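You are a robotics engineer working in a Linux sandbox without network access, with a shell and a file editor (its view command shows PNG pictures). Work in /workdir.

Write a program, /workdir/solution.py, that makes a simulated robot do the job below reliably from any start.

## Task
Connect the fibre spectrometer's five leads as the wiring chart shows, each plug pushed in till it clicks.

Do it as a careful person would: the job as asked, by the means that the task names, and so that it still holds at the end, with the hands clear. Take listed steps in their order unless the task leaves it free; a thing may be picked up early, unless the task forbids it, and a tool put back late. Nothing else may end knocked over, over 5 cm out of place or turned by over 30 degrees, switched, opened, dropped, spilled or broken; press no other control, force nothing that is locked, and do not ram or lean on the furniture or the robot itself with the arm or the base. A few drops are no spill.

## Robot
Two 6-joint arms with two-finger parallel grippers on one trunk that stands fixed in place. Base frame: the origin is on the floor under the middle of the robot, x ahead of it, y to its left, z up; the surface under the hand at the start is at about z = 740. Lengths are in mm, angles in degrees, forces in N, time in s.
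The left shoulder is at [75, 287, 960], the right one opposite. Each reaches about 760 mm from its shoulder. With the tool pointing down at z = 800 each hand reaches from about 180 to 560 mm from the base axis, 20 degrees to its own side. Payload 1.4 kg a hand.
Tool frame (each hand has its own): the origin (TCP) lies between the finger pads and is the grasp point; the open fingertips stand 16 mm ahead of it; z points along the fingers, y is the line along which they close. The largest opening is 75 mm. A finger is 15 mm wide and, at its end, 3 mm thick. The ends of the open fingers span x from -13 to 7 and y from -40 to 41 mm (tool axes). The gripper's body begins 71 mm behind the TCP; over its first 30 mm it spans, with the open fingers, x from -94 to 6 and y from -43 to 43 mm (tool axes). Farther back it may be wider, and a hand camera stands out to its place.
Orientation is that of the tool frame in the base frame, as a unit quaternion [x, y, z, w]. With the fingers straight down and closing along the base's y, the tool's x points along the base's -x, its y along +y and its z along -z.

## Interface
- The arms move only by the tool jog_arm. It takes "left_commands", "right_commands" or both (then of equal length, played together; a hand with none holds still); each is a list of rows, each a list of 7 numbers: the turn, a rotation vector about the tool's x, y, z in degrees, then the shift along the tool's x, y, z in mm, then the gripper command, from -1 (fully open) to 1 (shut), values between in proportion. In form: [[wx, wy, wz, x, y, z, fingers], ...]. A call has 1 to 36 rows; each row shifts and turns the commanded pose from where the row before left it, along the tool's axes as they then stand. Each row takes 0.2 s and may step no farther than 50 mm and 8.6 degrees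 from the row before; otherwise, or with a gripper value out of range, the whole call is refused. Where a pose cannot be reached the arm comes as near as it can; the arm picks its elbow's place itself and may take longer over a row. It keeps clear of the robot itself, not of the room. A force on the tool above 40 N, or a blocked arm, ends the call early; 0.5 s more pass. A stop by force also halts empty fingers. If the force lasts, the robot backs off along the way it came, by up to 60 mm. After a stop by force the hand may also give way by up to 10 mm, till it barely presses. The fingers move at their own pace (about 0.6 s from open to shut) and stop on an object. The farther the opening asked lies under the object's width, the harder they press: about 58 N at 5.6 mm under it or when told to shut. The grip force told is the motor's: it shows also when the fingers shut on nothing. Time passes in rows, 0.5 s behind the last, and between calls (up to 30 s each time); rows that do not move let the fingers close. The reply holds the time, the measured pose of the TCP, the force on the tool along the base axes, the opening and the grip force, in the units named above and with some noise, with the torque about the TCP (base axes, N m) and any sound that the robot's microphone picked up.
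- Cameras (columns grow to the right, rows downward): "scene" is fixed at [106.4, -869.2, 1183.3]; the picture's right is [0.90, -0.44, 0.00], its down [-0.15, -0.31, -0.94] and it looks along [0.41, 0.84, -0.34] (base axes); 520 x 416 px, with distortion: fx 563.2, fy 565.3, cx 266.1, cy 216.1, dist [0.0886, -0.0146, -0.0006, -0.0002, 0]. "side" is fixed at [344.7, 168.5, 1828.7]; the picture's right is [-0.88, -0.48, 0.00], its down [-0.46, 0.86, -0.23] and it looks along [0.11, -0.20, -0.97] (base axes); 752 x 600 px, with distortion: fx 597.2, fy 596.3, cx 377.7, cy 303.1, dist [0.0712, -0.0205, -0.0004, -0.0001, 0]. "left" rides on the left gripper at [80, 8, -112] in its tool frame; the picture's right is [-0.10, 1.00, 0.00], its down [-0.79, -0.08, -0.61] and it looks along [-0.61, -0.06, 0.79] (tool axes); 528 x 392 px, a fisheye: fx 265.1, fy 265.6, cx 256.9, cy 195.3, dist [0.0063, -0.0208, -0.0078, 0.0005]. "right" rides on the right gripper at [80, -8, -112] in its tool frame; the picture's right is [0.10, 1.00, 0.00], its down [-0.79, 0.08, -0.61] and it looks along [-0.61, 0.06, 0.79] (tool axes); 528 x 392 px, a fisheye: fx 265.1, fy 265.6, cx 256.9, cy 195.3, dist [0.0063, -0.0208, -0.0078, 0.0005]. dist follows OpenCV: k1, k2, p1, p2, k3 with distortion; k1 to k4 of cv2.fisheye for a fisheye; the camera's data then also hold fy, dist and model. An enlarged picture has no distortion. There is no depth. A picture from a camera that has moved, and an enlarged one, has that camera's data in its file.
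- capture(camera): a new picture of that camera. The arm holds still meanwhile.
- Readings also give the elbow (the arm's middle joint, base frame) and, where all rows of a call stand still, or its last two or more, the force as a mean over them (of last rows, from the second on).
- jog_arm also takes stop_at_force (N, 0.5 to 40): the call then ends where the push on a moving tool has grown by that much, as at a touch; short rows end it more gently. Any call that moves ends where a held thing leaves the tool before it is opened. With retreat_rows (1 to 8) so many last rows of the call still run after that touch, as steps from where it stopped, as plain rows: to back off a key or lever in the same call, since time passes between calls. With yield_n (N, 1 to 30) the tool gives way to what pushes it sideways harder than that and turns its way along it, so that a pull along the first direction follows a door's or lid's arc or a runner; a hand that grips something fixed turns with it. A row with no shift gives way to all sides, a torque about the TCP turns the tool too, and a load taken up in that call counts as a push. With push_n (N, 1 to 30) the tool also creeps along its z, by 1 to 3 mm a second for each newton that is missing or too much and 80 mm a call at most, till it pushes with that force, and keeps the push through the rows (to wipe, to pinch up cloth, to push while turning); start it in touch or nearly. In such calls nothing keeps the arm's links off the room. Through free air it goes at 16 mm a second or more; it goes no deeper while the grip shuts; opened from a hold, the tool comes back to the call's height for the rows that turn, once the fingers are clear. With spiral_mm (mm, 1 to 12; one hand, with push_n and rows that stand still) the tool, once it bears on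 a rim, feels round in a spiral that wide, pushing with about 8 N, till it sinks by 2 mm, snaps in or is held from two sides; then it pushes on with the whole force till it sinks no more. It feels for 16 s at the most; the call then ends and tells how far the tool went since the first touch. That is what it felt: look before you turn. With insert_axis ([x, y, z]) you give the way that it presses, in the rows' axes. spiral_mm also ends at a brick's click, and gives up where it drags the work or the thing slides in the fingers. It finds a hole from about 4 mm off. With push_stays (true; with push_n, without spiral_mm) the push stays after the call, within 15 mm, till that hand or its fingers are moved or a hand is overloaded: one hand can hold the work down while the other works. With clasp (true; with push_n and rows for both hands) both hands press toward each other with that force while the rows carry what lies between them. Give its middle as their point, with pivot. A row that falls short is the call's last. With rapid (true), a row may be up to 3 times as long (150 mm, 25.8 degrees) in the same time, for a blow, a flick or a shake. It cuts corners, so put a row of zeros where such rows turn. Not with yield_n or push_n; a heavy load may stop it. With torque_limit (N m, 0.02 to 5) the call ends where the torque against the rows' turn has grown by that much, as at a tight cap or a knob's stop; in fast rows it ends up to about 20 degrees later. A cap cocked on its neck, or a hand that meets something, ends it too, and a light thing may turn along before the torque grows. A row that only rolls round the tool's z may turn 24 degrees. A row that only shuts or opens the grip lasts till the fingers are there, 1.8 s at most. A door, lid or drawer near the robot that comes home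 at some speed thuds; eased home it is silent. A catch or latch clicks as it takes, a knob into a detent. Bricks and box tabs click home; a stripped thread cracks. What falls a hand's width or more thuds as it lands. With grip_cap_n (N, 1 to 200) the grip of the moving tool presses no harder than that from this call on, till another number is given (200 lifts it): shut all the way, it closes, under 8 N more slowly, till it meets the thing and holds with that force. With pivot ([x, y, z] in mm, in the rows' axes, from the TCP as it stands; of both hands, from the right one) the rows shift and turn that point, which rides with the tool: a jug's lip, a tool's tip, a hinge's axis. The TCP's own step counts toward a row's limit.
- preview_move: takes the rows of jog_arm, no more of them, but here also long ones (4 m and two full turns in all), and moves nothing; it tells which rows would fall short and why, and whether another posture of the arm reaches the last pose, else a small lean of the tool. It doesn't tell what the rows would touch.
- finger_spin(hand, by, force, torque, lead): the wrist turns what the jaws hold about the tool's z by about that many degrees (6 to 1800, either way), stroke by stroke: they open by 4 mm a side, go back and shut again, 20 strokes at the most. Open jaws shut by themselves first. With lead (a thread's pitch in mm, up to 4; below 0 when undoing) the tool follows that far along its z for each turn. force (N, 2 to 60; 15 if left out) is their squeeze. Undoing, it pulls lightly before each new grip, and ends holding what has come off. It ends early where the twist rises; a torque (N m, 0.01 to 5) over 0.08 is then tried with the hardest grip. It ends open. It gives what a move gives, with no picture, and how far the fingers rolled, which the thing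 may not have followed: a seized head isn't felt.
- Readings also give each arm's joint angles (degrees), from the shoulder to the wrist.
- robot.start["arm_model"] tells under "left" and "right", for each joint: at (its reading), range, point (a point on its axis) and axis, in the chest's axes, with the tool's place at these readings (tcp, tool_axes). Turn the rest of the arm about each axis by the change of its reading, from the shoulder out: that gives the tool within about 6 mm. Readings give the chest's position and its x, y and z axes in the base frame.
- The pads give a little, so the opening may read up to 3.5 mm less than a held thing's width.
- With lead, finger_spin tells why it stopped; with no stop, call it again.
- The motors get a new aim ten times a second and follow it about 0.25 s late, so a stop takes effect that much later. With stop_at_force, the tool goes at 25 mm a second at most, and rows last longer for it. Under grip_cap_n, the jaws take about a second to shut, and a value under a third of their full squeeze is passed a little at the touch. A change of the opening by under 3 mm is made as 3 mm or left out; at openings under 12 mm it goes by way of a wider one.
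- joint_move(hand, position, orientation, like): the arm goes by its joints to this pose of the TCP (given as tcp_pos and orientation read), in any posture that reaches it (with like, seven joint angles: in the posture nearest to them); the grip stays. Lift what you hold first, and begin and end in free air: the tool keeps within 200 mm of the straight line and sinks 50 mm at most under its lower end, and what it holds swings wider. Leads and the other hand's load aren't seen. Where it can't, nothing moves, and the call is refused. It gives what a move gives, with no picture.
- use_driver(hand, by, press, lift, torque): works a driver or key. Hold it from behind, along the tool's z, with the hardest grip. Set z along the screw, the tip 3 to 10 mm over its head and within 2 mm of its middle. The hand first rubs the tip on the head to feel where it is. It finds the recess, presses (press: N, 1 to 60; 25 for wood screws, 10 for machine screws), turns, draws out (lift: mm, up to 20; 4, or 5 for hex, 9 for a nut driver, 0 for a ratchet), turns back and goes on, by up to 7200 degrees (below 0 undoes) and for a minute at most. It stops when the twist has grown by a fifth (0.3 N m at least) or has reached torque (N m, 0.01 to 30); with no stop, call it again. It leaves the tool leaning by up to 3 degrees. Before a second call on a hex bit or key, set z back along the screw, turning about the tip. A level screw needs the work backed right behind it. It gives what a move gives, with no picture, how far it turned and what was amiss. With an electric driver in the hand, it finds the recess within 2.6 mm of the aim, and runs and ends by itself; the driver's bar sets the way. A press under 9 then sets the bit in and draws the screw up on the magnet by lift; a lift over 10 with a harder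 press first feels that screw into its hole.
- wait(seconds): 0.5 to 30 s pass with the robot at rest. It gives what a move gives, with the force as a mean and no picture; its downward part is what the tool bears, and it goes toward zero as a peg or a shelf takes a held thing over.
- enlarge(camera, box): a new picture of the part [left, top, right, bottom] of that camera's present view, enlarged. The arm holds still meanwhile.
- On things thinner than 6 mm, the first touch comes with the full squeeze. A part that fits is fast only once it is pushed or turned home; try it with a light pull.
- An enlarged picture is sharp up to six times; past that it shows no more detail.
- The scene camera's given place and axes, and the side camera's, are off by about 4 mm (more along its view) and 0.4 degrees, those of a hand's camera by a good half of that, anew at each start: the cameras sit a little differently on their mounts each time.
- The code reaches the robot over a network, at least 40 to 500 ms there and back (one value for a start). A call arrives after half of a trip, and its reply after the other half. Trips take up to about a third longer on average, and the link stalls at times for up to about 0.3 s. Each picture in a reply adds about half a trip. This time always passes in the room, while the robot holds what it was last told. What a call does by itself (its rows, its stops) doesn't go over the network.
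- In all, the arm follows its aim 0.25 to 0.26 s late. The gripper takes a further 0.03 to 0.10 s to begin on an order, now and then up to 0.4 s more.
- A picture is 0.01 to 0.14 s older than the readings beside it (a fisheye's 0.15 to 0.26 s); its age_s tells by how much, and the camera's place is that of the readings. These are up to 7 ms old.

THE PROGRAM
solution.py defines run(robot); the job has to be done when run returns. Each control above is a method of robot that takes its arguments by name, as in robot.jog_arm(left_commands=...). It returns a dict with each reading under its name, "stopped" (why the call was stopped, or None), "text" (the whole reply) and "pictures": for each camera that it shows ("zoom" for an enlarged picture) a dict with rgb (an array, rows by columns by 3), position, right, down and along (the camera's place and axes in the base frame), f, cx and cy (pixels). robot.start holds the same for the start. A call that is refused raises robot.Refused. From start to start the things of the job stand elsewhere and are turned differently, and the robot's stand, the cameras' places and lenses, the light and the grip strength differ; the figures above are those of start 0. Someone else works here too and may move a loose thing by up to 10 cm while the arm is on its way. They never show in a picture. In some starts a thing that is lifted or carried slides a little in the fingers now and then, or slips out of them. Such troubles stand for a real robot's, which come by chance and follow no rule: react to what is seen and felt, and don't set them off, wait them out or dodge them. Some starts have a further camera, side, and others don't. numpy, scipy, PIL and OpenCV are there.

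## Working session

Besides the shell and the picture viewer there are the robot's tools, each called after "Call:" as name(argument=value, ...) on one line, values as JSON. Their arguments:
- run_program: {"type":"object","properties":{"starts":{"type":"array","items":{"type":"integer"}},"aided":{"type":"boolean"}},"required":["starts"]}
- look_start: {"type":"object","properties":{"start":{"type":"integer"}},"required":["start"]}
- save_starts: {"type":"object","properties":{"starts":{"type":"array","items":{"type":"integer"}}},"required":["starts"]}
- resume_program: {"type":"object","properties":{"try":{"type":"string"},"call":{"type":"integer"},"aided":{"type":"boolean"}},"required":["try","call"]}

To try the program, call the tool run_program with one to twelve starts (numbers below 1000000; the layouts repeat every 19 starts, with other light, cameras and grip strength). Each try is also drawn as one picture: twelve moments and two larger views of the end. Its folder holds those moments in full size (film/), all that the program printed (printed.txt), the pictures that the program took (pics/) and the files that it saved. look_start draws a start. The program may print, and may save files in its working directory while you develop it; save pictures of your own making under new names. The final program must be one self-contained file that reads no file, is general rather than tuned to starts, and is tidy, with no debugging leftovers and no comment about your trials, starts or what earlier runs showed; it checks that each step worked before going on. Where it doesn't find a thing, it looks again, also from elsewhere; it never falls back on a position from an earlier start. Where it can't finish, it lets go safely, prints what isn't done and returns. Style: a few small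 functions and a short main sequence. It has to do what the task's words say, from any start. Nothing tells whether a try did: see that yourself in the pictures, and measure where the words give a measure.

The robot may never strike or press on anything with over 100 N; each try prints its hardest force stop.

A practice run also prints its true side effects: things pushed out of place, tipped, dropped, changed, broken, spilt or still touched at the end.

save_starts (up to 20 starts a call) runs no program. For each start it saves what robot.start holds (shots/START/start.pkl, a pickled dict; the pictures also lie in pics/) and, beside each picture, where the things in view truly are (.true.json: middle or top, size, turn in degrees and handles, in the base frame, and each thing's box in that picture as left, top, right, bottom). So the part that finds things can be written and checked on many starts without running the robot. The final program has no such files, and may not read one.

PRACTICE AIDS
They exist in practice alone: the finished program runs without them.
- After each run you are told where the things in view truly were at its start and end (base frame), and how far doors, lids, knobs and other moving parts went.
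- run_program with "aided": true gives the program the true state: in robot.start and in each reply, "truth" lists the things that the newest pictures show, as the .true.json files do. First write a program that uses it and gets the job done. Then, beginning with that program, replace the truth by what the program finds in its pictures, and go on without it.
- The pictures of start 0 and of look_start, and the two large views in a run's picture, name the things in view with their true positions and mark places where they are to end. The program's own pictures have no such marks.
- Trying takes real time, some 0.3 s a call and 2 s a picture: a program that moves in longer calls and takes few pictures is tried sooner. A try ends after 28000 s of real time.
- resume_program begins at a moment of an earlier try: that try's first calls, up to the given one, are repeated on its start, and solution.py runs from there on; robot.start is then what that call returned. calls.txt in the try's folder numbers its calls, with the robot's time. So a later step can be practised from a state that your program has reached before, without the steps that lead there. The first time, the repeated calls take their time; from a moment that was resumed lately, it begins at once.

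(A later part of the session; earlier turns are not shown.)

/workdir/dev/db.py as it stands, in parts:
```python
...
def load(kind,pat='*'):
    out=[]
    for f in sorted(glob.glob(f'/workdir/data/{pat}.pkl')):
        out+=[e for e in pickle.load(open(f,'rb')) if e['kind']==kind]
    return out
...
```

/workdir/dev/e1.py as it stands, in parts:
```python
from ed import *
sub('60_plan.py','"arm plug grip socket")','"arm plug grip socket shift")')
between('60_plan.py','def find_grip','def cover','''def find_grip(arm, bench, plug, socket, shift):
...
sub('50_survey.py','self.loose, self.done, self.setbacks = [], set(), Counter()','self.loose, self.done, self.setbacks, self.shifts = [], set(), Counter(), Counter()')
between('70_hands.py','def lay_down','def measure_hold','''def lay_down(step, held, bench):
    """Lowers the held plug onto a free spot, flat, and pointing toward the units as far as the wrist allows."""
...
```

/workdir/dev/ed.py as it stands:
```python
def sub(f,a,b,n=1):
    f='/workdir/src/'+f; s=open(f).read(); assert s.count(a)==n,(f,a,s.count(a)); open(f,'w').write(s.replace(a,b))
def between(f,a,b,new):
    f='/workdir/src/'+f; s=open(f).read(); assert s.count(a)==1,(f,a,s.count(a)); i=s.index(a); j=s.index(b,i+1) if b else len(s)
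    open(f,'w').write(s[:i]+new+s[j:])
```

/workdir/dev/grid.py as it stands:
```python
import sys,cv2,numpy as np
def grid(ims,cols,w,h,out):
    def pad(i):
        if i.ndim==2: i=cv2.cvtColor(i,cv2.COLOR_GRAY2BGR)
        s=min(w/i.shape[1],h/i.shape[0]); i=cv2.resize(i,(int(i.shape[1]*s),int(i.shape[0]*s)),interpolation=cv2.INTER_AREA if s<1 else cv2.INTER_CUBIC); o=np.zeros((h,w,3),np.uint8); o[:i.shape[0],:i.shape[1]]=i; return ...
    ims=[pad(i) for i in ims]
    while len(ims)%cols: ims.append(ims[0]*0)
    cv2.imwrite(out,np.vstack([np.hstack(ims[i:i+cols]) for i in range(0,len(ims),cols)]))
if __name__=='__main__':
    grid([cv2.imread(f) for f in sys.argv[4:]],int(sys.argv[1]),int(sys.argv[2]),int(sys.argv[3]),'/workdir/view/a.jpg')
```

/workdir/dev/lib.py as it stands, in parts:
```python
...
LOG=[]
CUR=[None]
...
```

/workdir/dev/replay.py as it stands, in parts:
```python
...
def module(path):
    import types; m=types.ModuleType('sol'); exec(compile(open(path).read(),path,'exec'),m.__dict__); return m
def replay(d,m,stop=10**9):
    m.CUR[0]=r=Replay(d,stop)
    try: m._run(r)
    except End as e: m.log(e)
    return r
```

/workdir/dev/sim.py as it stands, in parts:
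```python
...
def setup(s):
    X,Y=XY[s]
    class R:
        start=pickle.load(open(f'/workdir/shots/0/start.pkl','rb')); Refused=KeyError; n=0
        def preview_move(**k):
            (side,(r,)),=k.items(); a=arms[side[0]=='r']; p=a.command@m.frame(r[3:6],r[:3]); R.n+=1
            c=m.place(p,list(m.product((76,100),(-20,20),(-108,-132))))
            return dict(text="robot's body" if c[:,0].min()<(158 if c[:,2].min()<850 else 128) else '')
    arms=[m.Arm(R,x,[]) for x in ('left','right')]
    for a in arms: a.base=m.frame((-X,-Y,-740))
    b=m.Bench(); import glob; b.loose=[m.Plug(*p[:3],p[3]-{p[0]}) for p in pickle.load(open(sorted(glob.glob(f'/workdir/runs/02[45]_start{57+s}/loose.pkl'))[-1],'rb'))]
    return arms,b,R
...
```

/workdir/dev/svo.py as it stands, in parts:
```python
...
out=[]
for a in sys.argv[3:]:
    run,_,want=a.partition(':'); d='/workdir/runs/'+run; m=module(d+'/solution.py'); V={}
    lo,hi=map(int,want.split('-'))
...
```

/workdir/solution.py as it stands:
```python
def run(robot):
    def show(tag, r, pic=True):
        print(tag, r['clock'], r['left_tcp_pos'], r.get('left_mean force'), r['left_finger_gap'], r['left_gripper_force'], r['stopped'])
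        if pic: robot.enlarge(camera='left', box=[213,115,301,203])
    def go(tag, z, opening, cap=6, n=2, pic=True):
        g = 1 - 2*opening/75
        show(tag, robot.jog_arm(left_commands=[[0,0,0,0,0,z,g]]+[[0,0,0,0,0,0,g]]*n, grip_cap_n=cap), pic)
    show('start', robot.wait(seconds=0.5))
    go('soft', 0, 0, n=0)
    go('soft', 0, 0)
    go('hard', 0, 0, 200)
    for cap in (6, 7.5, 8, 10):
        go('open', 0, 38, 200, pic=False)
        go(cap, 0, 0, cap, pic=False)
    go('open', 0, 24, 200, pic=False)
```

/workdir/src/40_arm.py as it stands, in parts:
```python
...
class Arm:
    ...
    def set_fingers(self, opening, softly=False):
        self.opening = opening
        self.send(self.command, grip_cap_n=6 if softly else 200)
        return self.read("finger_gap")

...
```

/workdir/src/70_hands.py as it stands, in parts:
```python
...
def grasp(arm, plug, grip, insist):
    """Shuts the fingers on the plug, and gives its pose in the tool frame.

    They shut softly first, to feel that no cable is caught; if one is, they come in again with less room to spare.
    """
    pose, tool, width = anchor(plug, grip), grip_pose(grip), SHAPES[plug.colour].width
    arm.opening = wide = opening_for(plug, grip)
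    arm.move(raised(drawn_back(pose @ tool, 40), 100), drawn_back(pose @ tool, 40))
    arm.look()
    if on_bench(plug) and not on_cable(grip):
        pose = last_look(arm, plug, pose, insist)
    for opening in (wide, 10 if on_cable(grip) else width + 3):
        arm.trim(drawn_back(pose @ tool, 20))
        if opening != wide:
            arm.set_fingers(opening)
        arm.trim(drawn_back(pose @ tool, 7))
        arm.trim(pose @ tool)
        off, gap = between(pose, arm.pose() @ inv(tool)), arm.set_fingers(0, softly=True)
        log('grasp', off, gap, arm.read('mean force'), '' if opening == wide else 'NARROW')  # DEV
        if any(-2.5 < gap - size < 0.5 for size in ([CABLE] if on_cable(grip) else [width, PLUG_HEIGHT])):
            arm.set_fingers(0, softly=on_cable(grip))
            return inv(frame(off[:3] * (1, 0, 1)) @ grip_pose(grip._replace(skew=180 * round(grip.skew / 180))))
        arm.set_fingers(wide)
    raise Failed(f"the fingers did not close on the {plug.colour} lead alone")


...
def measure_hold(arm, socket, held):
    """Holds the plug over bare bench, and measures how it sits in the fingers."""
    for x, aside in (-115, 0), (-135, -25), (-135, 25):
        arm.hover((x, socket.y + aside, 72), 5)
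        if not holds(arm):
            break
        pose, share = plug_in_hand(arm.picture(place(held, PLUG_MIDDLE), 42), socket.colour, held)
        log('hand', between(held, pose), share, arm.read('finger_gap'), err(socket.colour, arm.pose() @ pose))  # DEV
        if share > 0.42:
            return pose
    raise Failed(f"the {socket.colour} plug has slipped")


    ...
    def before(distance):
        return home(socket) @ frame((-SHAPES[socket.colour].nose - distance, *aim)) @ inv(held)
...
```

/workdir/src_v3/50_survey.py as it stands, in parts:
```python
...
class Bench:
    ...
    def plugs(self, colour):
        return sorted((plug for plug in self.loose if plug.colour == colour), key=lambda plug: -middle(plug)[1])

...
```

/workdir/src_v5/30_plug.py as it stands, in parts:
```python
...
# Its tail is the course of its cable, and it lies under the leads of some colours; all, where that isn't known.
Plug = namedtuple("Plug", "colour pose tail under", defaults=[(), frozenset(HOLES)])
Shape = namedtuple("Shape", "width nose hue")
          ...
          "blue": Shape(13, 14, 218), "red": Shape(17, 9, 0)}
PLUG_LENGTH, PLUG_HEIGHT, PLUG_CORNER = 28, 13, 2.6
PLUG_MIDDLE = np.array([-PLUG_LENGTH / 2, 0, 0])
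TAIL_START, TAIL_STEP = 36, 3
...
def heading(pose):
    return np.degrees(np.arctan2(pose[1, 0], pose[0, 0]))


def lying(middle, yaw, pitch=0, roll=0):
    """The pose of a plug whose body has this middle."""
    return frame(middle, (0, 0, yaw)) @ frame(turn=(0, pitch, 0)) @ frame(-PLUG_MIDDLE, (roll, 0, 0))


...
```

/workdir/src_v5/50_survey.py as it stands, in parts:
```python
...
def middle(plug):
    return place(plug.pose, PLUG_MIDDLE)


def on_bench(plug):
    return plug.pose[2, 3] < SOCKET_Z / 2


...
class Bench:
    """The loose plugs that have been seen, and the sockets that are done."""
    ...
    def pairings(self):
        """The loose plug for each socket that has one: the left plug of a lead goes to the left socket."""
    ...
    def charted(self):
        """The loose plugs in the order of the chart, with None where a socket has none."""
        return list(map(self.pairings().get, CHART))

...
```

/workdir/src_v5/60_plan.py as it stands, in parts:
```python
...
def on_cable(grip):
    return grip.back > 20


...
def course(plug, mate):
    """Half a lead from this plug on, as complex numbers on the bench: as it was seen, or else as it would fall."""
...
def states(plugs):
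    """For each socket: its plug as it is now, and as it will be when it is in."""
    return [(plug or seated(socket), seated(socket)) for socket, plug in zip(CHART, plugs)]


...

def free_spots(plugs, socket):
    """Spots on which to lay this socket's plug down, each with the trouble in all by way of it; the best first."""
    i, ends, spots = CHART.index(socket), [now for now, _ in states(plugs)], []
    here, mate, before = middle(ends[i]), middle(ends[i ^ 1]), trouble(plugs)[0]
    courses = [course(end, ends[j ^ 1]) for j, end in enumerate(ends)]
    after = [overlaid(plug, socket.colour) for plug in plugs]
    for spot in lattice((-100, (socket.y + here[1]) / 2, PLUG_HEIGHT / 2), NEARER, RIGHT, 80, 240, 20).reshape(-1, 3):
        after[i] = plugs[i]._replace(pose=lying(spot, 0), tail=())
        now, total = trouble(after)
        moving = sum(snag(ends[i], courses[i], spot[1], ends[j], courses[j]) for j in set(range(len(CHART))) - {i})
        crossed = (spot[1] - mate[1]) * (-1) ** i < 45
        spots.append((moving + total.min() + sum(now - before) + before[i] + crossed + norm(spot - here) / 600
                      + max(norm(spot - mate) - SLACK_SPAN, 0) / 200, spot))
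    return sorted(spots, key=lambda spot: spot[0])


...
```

```bash
cd /workdir/dev && cat sim.py; cat svo.py; ls ../data | head -20; cat > shf.py <<'E'
from replay import *
import copy
for run in sys.argv[1:]:
    d='/workdir/runs/'+run; m=module(d+'/solution.py'); out=[]
    old=m.attempt
    def attempt(step,bench):
        b=([tuple(p) for p in bench.loose],[tuple(s) for s in bench.done],dict(bench.setbacks),{tuple(k):v for k,v in bench.shifts.items()}); n=m.CUR[0].n
        old(step,bench)
        out.append(dict(n=n,plug=tuple(step.plug),socket=tuple(step.socket),shift=step.shift,grip=tuple(step.grip),before=b,after=[tuple(p) for p in bench.loose]))
    m.attempt=attempt
    replay(d,m); pickle.dump(out,open(f'/workdir/data/steps_{run}.pkl','wb')); print(run,len(out),m.LOG[-1])
E
time (ls ../runs | grep ^026 | xargs -P2 -n1 python3 shf.py 2>&1 | grep -v "Trying\|plugs are" | cut -c1-150)
```

```text
import lib as m, pickle, sys, time, numpy as np
from sim2 import XY, layout
def setup(s):
    X,Y=XY[s]
    class R:
        start=pickle.load(open(f'/workdir/shots/0/start.pkl','rb')); Refused=KeyError; n=0
        def preview_move(**k):
            (side,(r,)),=k.items(); a=arms[side[0]=='r']; p=a.command@m.frame(r[3:6],r[:3]); R.n+=1
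            c=m.place(p,list(m.product((76,100),(-20,20),(-108,-132))))
            return dict(text="robot's body" if c[:,0].min()<(158 if c[:,2].min()<850 else 128) else '')
    arms=[m.Arm(R,x,[]) for x in ('left','right')]
    for a in arms: a.base=m.frame((-X,-Y,-740))
    b=m.Bench(); import glob; b.loose=[m.Plug(*p[:3],p[3]-{p[0]}) for p in pickle.load(open(sorted(glob.glob(f'/workdir/runs/02[45]_start{57+s}/loose.pkl'))[-1],'rb'))]
    return arms,b,R
if __name__=='__main__':
  for s in [int(a) for a in sys.argv[1:]] or range(19):
    arms,b,R=setup(s); out=[]; t=time.time()
    for _ in range(20):
        if not b.open_sockets(): break
        st=m.choose(arms,b)
        if st is None: out.append('STUCK'); break
        i=m.CHART.index(st.socket); c=m.trouble(b.charted())[0][i]; p=m.middle(st.plug)
        o=f"{st.arm.side[0]}.{'KOGBR'[i//2]+'lr'[i%2]}"+('' if st.grip==m.GRIPS[0] or st.grip==m.SHIFTING_GRIPS[0] else '[%d,%d,%d]'%st.grip)+(f'!{c:.1f}' if c>.15 else '')
        a=st.arm
        if not st.shift: b.done.add(st.socket); a.pose=lambda k=st.socket:m.home(k); b.take(st.plug)
        else:
            held=m.inv(m.grip_pose(st.grip._replace(skew=0))); got=[]
            a.pose=lambda st=st:st.plug.pose@m.inv(held); a.move=a.trim=lambda *x,**k:got.append(x[-1])
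            m.lay_down(st,held,b); b.shifts[st.socket]+=1; b.take(st.plug); q=m.Plug(st.plug.colour,m.frame((0,0,-1.5))@got[-1]@held,(),st.plug.under); b.note(q)
            o+='(%d,%d)>(%d,%d)'%(*p[:2],*m.middle(q)[:2])
        out.append(o)
    print(s,' '.join(out),R.n,round(time.time()-t),flush=True)
# survey views with the traced tails
from replay import *
from show import label
from grid import grid
out=[]
for a in sys.argv[3:]:
    run,_,want=a.partition(':'); d='/workdir/runs/'+run; m=module(d+'/solution.py'); V={}
    lo,hi=map(int,want.split('-'))
    def blobs(v,c,p,_f=m.blobs):
        if id(v) not in V: V[id(v)]=(v,m.CUR[0].n,[])
        return _f(v,c,p)
    def on(v,p,_f=m.colours_on): V[id(v)][2].append(p); return _f(v,p)
    m.blobs,m.colours_on=blobs,on; replay(d,m,hi+8)
    for v,n,T in V.values():
        if lo<=n<=hi:
            im=cv2.resize(v.rgb[...,::-1].astype(np.uint8),None,fx=2,fy=2)
            for t in T:
                for q in v.pixels(t[::3]): cv2.circle(im,(int(q[0]*2+1),int(q[1]*2+1)),1,(0,255,255),-1)
            out.append(label(im[::-1,::-1][260:,230:830].copy(),f'{run[-2:]} {n} {v.agreeing}'))
grid(out,int(sys.argv[1]),int(sys.argv[2]),int(int(sys.argv[2])*.873),'/workdir/view/a.jpg')
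018_start32.pkl
023_start38.pkl
023_start39.pkl
023_start40.pkl
023_start41.pkl
023_start43.pkl
023_start47.pkl
023_start48.pkl
023_start50.pkl
023_start51.pkl
023_start52.pkl
023_start56.pkl
Still running in the background as job /tmp/bash_jobs.1000/9aeda0f6259a (pid 8990).
```

```bash
cd /workdir/dev && tail -16 /tmp/bash_jobs.1000/9aeda0f6259a/stdout; cat > shv.py <<'E'
# draws shifts: before (thin), after (thick) and the predicted courses
import pickle,glob,cv2,sys,numpy as np, lib as m
from grid import grid
C=dict(black=(40,40,40),orange=(0,140,255),green=(60,170,40),blue=(220,90,20),red=(40,40,220))
out=[]
for f in sorted(glob.glob('../data/steps_026*')):
    for s in pickle.load(open(f,'rb')):
        if not s['shift']: continue
        p=m.Plug(*s['plug']); y0=m.middle(p)[1]; im=np.full((300,300,3),255,np.uint8)
        def px(z): z=np.array(z); return np.c_[150-(z.imag-y0)*.9,5-z.real*.9].astype(np.int32)
        for L,w in ((s['before'][0],1),(s['after'],3)):
            for q in map(m.Plug._make,L):
                if len(q.tail):
                    c=px(m.course(q,q)); cv2.polylines(im,[c],False,C[q.colour],w,cv2.LINE_AA); cv2.polylines(im,[c[:6]],False,C[q.colour],w*3,cv2.LINE_AA)
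        cv2.circle(im,tuple(px([complex(*m.middle(p)[:2])])[0].tolist()),9,(255,0,255),1)
        for d in s['before'][1]: cv2.circle(im,tuple(px([complex(0,d[2])])[0].tolist()),6,C[d[0]],-1)
        cv2.putText(im,f"{f[-6:-4]} {s['n']}",(3,295),0,.45,(0,0,0),1); cv2.rectangle(im,(0,0),(299,299),(0,0,0)); out.append(im)
print(len(out)); a=int(sys.argv[1]); grid(out[a:a+30],6,250,250,'/workdir/view/a.jpg')
E
python3 shv.py 0
```

```text
023_start50.pkl
023_start51.pkl
023_start52.pkl
023_start56.pkl
026_start77 19 [1188 1932s] check mini computer DATA [-0.05  0.01 -0.02  1.   -0.22  0.25] 0.93
026_start76 19 [965 1406s] check mini computer DATA [-0.01  0.   -0.05 -0.37 -0.01 -0.6 ] 0.97
026_start78 17 [914 1115s] check mini computer DATA [ 0.11  0.06 -0.06  0.08 -0.06  0.42] 0.91
026_start79 20 [1040 1139s] check mini computer DATA [ 0.17 -0.09 -0.06 -0.16 -0.16  0.28] 0.97
026_start82 15 [932 980s] check mini computer DATA [ 0.2  -0.14 -0.04 -0.77 -0.04  0.07] 0.97
026_start81 16 [858 1116s] check mini computer DATA [ 0.25  0.37 -0.04  0.31  0.18  0.3 ] 0.99
026_start85 17 [902 973s] check mini computer DATA [ 0.2   0.4  -0.05  1.01  0.1   0.26] 0.96
026_start86 15 [804 888s] check mini computer DATA [ 0.3   0.42 -0.05  0.57  0.24  0.28] 0.99
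026_start88 11 [669 749s] check mini computer DATA [ 0.53  0.42 -0.04  0.64  0.1   0.22] 0.97
026_start90 22 [1050 1546s] check mini computer DATA [ 0.24 -0.16 -0.05 -0.6  -0.14  0.14] 0.97
026_start91 21 [1333 1113s] check mini computer DATA [ 0.09 -0.07 -0.03  0.9  -0.05  0.24] 0.96
026_start94 17 [922 1022s] check mini computer DATA [ 0.46  0.25 -0.05  0.61  0.13  0.17] 0.89
70
```

View /workdir/view/a.jpg

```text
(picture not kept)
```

```bash
cd /workdir/dev && cat > shfit.py <<'E'
import pickle,glob,numpy as np, lib as m
D=[]
for f in sorted(glob.glob('../data/steps_026*')):
    for s in pickle.load(open(f,'rb')):
        if not s['shift'] or s['grip'][1]>20: continue
        p=m.Plug(*s['plug']); b=m.Bench(); b.done={m.Socket(*k) for k in s['before'][1]}; b.loose=list(map(m.Plug._make,s['after']))
        k=m.Socket(*s['socket']); q=b.pairings().get(k)
        if q is None or not len(q.tail): continue
        mate=m.states(b.charted())[m.CHART.index(k)^1][0]
        D.append((np.array(m.course(p,p)),np.array(m.course(q,q)),complex(*(m.middle(q)-m.middle(p))[:2]),m.heading(p.pose),m.heading(q.pose),np.array(m.course(q._replace(pose=m.lying(m.middle(q),0),tail=()),mate))))
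print(len(D)); big=[d for d in D if abs(d[2])>25]; print(len(big))
for i in range(0,34,3):
    S=[d for d in big if len(d[0])>i and len(d[1])>i]
    if len(S)<8: break
    A=np.array([[d[2].real,d[2].imag,np.radians(d[3])] for d in S]); y=np.array([d[1][i]-d[0][i] for d in S])
    cx=np.linalg.lstsq(A,y.real,rcond=None)[0]; cy=np.linalg.lstsq(A,y.imag,rcond=None)[0]
    print(i*6,len(S),cx.round(2),cy.round(2),np.std(y.real-A@cx).round(1),np.std(y.imag-A@cy).round(1))
def dist(a,b): return abs(np.subtract.outer(a[:26],b)).min(1).mean()
for name,S in (('big',big),('all',D)):
  print(name,'bezier',np.mean([dist(d[1],d[5]) for d in S]).round(1),end=' ')
  for a,e in ((14,150),(14,200),(30,150),(30,200),(30,250),(50,150),(50,200)):
    print((a,e),np.mean([dist(d[1],d[0]+d[2]*np.interp(np.arange(len(d[0]))*6,(a,e),(1,0))) for d in S]).round(1),np.mean([dist(d[1],d[0]+d[2].real*np.interp(np.arange(len(d[0]))*6,(a,400),(1,0))+1j*d[2].imag*np.interp(np.arange(len(d[0]))*6,(a,e),(1,0))) for d in S]).round(1),end=' ')
  print()
E
python3 shfit.py
```

```text
68
41
0 41 [ 1.01 -0.    1.1 ] [ 0.01  1.03 -7.14] 1.3 2.8
18 41 [ 1.    0.   -0.32] [-0.    0.99  2.04] 0.4 0.8
36 41 [ 0.98  0.01 -1.73] [-0.01  0.95 11.22] 2.1 4.4
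54 41 [ 0.95  0.01 -2.25] [-0.03  0.9  20.52] 4.5 8.4
72 41 [ 0.93  0.02 -1.16] [-0.04  0.84 28.38] 7.6 12.2
90 41 [0.91 0.03 0.39] [-0.07  0.78 34.45] 10.7 15.9
108 41 [0.89 0.05 2.16] [-0.1   0.7  38.11] 14.2 18.8
126 41 [0.87 0.06 3.79] [-0.13  0.62 38.68] 17.2 20.2
144 40 [0.84 0.07 5.24] [-0.16  0.55 37.13] 19.7 21.5
162 40 [0.79 0.07 4.83] [-0.21  0.48 35.38] 21.2 22.8
180 34 [ 0.61 -0.    3.37] [-0.24  0.48 38.04] 22.0 25.5
198 31 [ 0.49 -0.01  6.17] [-0.26  0.48 39.7 ] 21.7 27.6
big bezier 16.2 (14, 150) 13.1 11.7 (14, 200) 10.2 9.5 (30, 150) 11.9 10.6 (30, 200) 9.7 9.1 (30, 250) 9.5 9.4 (50, 150) 11.2 10.1 (50, 200) 10.0 9.5 
all bezier 19.1 (14, 150) 9.9 9.1 (14, 200) 8.2 7.8 (30, 150) 9.2 8.4 (30, 200) 7.9 7.5 (30, 250) 7.8 7.7 (50, 150) 8.8 8.1 (50, 200) 8.1 7.8 
```

```bash
cd /workdir/dev && python3 - <<'E'
from ed import *
sub('60_plan.py','''def free_spots(plugs, socket):''','''def moved(plug, spot):
    """The plug as it will lie on another spot. The farther back a bit of its cable is, the less it follows."""
    follow = np.outer(1 - np.arange(len(plug.tail)) * TAIL_STEP / 220, (spot - middle(plug)) * (1, 1, 0))
    return plug._replace(pose=lying(spot, heading(plug.pose)), tail=plug.tail + follow)


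def free_spots(plugs, socket):''')
sub('60_plan.py','''plugs[i]._replace(pose=lying(spot, 0), tail=())''','''moved(plugs[i], spot)''')
sub('60_plan.py','''        crossed = (spot[1] - mate[1]) * (-1) ** i < 45
        spots.append((moving + total.min() + sum(now - before) + before[i] + crossed + norm(spot - here) / 600''','''        useless = (spot[1] - mate[1]) * (-1) ** i < 45 or norm(spot - here) < 35
        spots.append((moving + total.min() + sum(now - before) + before[i] + useless + norm(spot - here) / 600''')
sub('30_plug.py','defaults=[(), frozenset(HOLES)]','defaults=[np.empty((0, 3)), frozenset(HOLES)]')
sub('30_plug.py','PLUG_LENGTH, PLUG_HEIGHT, PLUG_CORNER = 28, 13, 2.6','PLUG_LENGTH, PLUG_HEIGHT, PLUG_CORNER, CABLE = 28, 13, 2.6, 5')
E
grep -h " hand " ../runs/026_start{76,82,79,77}/log.txt | awk '{ if ($0 ~ /\] 0\.(3|4)/) print }' | cut -c1-110; cat pics.py
```

```text
[856 1257s] hand [-0.92  0.2  -0.24  0.    4.09  0.01] 0.36 12.0 
[858 1260s] hand [-0.73  0.15 -0.14  0.03  1.93  0.03] 0.38 12.0 
[860 1262s] hand [-0.73  0.14 -0.14  0.03  1.93  0.03] 0.4 12.0 
[515 540s] hand [-0.7  -0.02 -0.58  0.02  2.29 -0.  ] 0.4 12.1 
[518 542s] hand [-0.31 -0.01 -0.62  0.02  2.17 -0.  ] 0.43 12.1 
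[543 570s] hand [-0.32  0.04  0.16  0.02 -0.21  0.  ] 0.41 12.1 
[546 572s] hand [-0.29  0.04  0.17  0.02 -0.23  0.  ] 0.41 12.1 
[549 574s] hand [-0.5   0.06  0.18  0.02 -0.16  0.01] 0.4 12.1 
[700 802s] hand [ 1.   -0.28  1.59 -0.04  2.22 -0.01] 0.4 15.6 
[702 804s] hand [ 0.7   0.09  1.64 -0.09  2.18 -0.03] 0.38 15.6 
[704 806s] hand [ 0.67 -0.55  1.63 -0.08  2.22  0.02] 0.39 15.6 
[929 1026s] hand [ 0.25  0.01  1.05 -0.01  3.6  -0.01] 0.37 11.6 
[931 1028s] hand [ 0.15  0.02  1.07 -0.03  3.59 -0.  ] 0.35 11.6 
[933 1029s] hand [ 0.16  0.03  1.07 -0.02  3.58 -0.  ] 0.35 11.6 
[520 843s] hand [  1.54   0.05   0.98  -0.02 -20.69  -0.01] 0.39 15.6 
[522 846s] hand [  2.02   0.06   1.92  -0.04 -24.28  -0.04] 0.42 15.6 
[549 888s] hand [-1.48  0.09  4.7   0.06 -8.78 -0.01] 0.42 15.6 
[577 932s] hand [-0.08 -0.01  2.47  0.04 -6.93 -0.02] 0.45 15.6 
[772 1257s] hand [ 0.11  0.03 -0.02 -0.07 -0.02  0.04] 0.49 12.1 
[910 1486s] hand [-0.26  0.03 -1.62  0.04  3.87  0.02] 0.45 16.0 
from replay import *
from show import label
from grid import grid
os.system('rm -f /workdir/view/a.jpg')
out=[]
for a in sys.argv[3:]:
    if 'start' in a: d='/workdir/runs/'+a; c=calls(d); continue
    lo,_,hi=a.partition('-')
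    for n in range(int(lo),int(hi or lo)+1):
        if c[n][0] in('capture','enlarge') or not hi:
            for k,p in withpics(d,n,c[n][2])['pictures'].items(): out.append(label(p['rgb'][::-1,::-1,::-1].copy(),f'{n}'))
grid(out,int(sys.argv[1]),int(sys.argv[2]),int(int(sys.argv[2])*.8),'/workdir/view/a.jpg')
```

```bash
cd /workdir/dev && python3 pics.py 4 380 026_start76 856 860 026_start82 515 543 026_start79 700 704 929 933 026_start77 520 549 577 910
```

```text
(no output)
```

View /workdir/view/a.jpg

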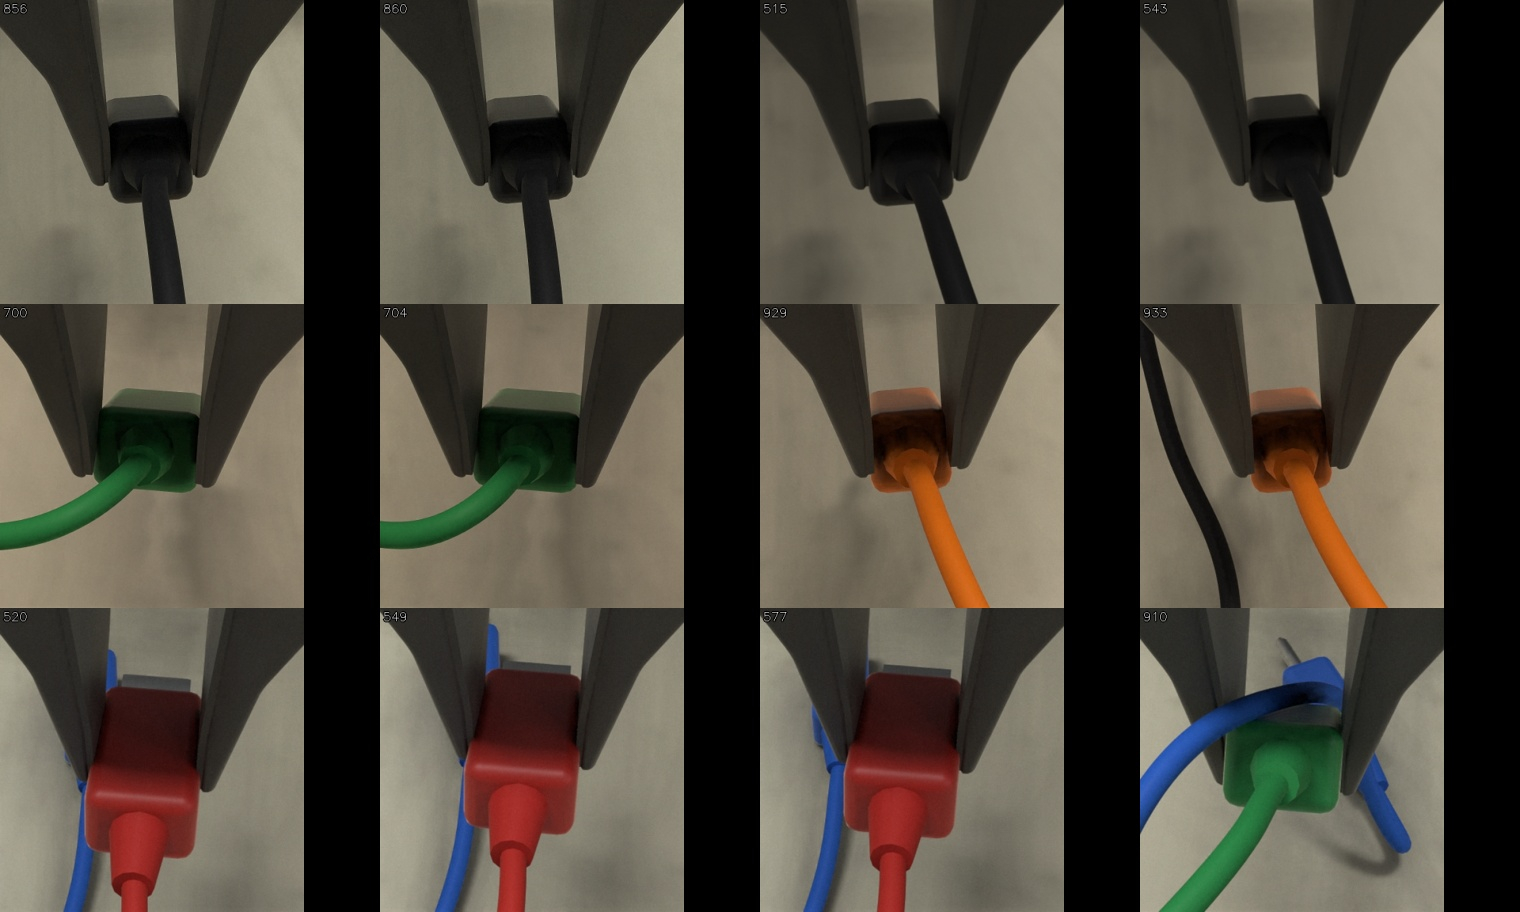

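```bash
cd /workdir/dev && python3 - <<'E'
from ed import *
sub('70_hands.py','''        if share > 0.42:
            return pose''','''        if share > 0.33 and abs(between(held, pose)[4]) < 12:
            return pose''')
sub('70_hands.py','''arm.set_fingers(0, softly=True)''','''arm.set_fingers(0, softly=on_bench(plug))''')
sub('70_hands.py','''        if any(-2.5 < gap - size < 0.5 for size in ([CABLE] if on_cable(grip) else [width, PLUG_HEIGHT])):''','''        if 1.5 < gap < 6 if on_cable(grip) else any(-1.9 < gap - size < 0.5 for size in (width, PLUG_HEIGHT)):''')
sub('30_plug.py','PLUG_LENGTH, PLUG_HEIGHT, PLUG_CORNER, CABLE = 28, 13, 2.6, 5','PLUG_LENGTH, PLUG_HEIGHT, PLUG_CORNER = 28, 13, 2.6')
E
cd .. && python3 dev/build.py && python3 dev/lint.py; cd dev; sed -i 's/q=m.Plug(st.plug.colour,m.frame((0,0,-1.5))@got\[-1\]@held,(),st.plug.under)/q=m.moved(st.plug,m.place(m.frame((0,0,-1.5))@got[-1]@held,m.PLUG_MIDDLE))/' sim.py; (python3 sim.py 0 1 2 3 4 5 6 7 8 9 > /tmp/s1 2>&1 & python3 sim.py 10 11 12 13 14 15 16 17 18 > /tmp/s2 2>&1; wait); cat /tmp/s1 /tmp/s2 | cut -c1-330
```

```text
unused []
0 r.Bl(-102,-283)>(-140,-324) r.Rl!0.3(-46,-420)>(-60,-455) r.Rr r.Gr l.Gl r.Bl r.Br r.Rl l.Kl l.Kr l.Ol!0.3 l.Or!0.4 8 19
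1 r.Bl(-79,-299)>(-140,-252) r.Gr!0.3(-183,-302)>(-80,-341) l.Or l.Ol l.Kr l.Kl l.Gl r.Bl r.Gr r.Br r.Rl r.Rr 9 8
2 r.Br!0.4(-73,-330)>(-100,-362) l.Ol(-33,91)>(-60,45) r.Gr(-70,-196)>(-80,-147) l.Gl r.Rr[40,0,0] r.Rl r.Br l.Bl l.Gr l.Or l.Ol l.Kr l.Kl 9 10
3 r.Rl(-17,-448)>(-60,-489) r.Bl!0.3(-104,-305)>(-120,-195) r.Gr r.Br l.Bl l.Gl r.Rl r.Rr l.Or[34,0,0] l.Ol l.Kr l.Kl 24 8
4 r.Rl r.Rr r.Br r.Bl(-12,-250)>(-140,-307) l.Ol l.Or l.Gl r.Gr r.Bl!0.4 l.Kr l.Kl 8 7
5 r.Bl(-32,-311)>(-60,-358) l.Ol!0.5(-67,97)>(-60,148) r.Rr l.Gl l.Or l.Ol l.Kr l.Kl r.Gr r.Bl r.Br!0.4(-34,-408)>(-60,-381) r.Br r.Rl 5 19
6 l.Or(-132,-75)>(-120,-32) l.Gr(-70,-231)>(-60,-265) l.Gl l.Or l.Ol l.Bl r.Br l.Gr r.Rl r.Rr l.Kl[34,0,0] l.Kr[10,0,0]!0.2(-175,115)>(-120,85) l.Kr 210 12
7 l.Gl(-107,-146)>(-140,-180) l.Ol l.Or r.Gr r.Bl l.Gl r.Br[46,8,0] r.Rl r.Rr l.Kr l.Kl 10 5
8 r.Bl(-71,-287)>(-120,-326) l.Gl r.Gr l.Or!0.2 l.Ol[40,0,0] l.Kr l.Kl r.Bl r.Br r.Rl r.Rr 24 5
9 r.Br(-79,-377)>(-100,-346) l.Or(-71,-52)>(-100,-21) r.Bl(-95,-282)>(-120,-163) r.Rr r.Rl r.Gr l.Bl l.Gl r.Br l.Or l.Ol l.Kr l.Kl 6 11
10 l.Kr(-39,116)>(-60,85) r.Bl(-37,-267)>(-60,-136) r.Br r.Rl r.Rr r.Gr l.Bl l.Gl[46,8,20] l.Or l.Ol l.Kr l.Kl 2 8
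11 r.Rl r.Rr l.Kr l.Kl l.Or l.Ol l.Gl[34,4,0] r.Bl r.Gr[34,0,0] r.Br 48 2
12 l.Or(-96,-78)>(-140,-34) l.Gl l.Gr(-86,-238)>(-140,-168) l.Bl r.Br l.Gr r.Rl r.Rr l.Or l.Ol l.Kr l.Kl 10 10
13 r.Gr(-69,-176)>(-80,-137) r.Bl r.Br r.Rl r.Rr l.Gl r.Gr l.Or l.Ol l.Kr l.Kl 11 5
14 l.Bl(-59,-241)>(-60,-143) l.Or(-40,-82)>(-120,-36) r.Rl r.Rr r.Br l.Gl r.Gr l.Bl l.Or!0.2 l.Ol l.Kr l.Kl 16 7
15 r.Bl(-29,-240)>(-60,-262) r.Bl(-60,-262)>(-80,-313) r.Br r.Rl r.Rr[40,0,0] l.Kl l.Kr l.Ol l.Gl[40,0,10] r.Gr r.Bl!1.1 r.Or 61 19
16 r.Gr(-163,-310)>(-100,-324) l.Or l.Ol l.Kr[40,0,0] l.Kl l.Gl r.Bl r.Gr r.Br r.Rl r.Rr 14 5
17 r.Bl(-94,-309)>(-120,-337) r.Gr l.Gl r.Bl r.Br r.Rl r.Rr l.Or l.Ol l.Kr l.Kl 6 5
18 l.Or!1.0(-174,-78)>(-140,-34) l.Kr l.Kl r.Rl r.Rr r.Br r.Gr r.Bl l.Gl l.Or l.Ol[40,0,10] 27 5
```

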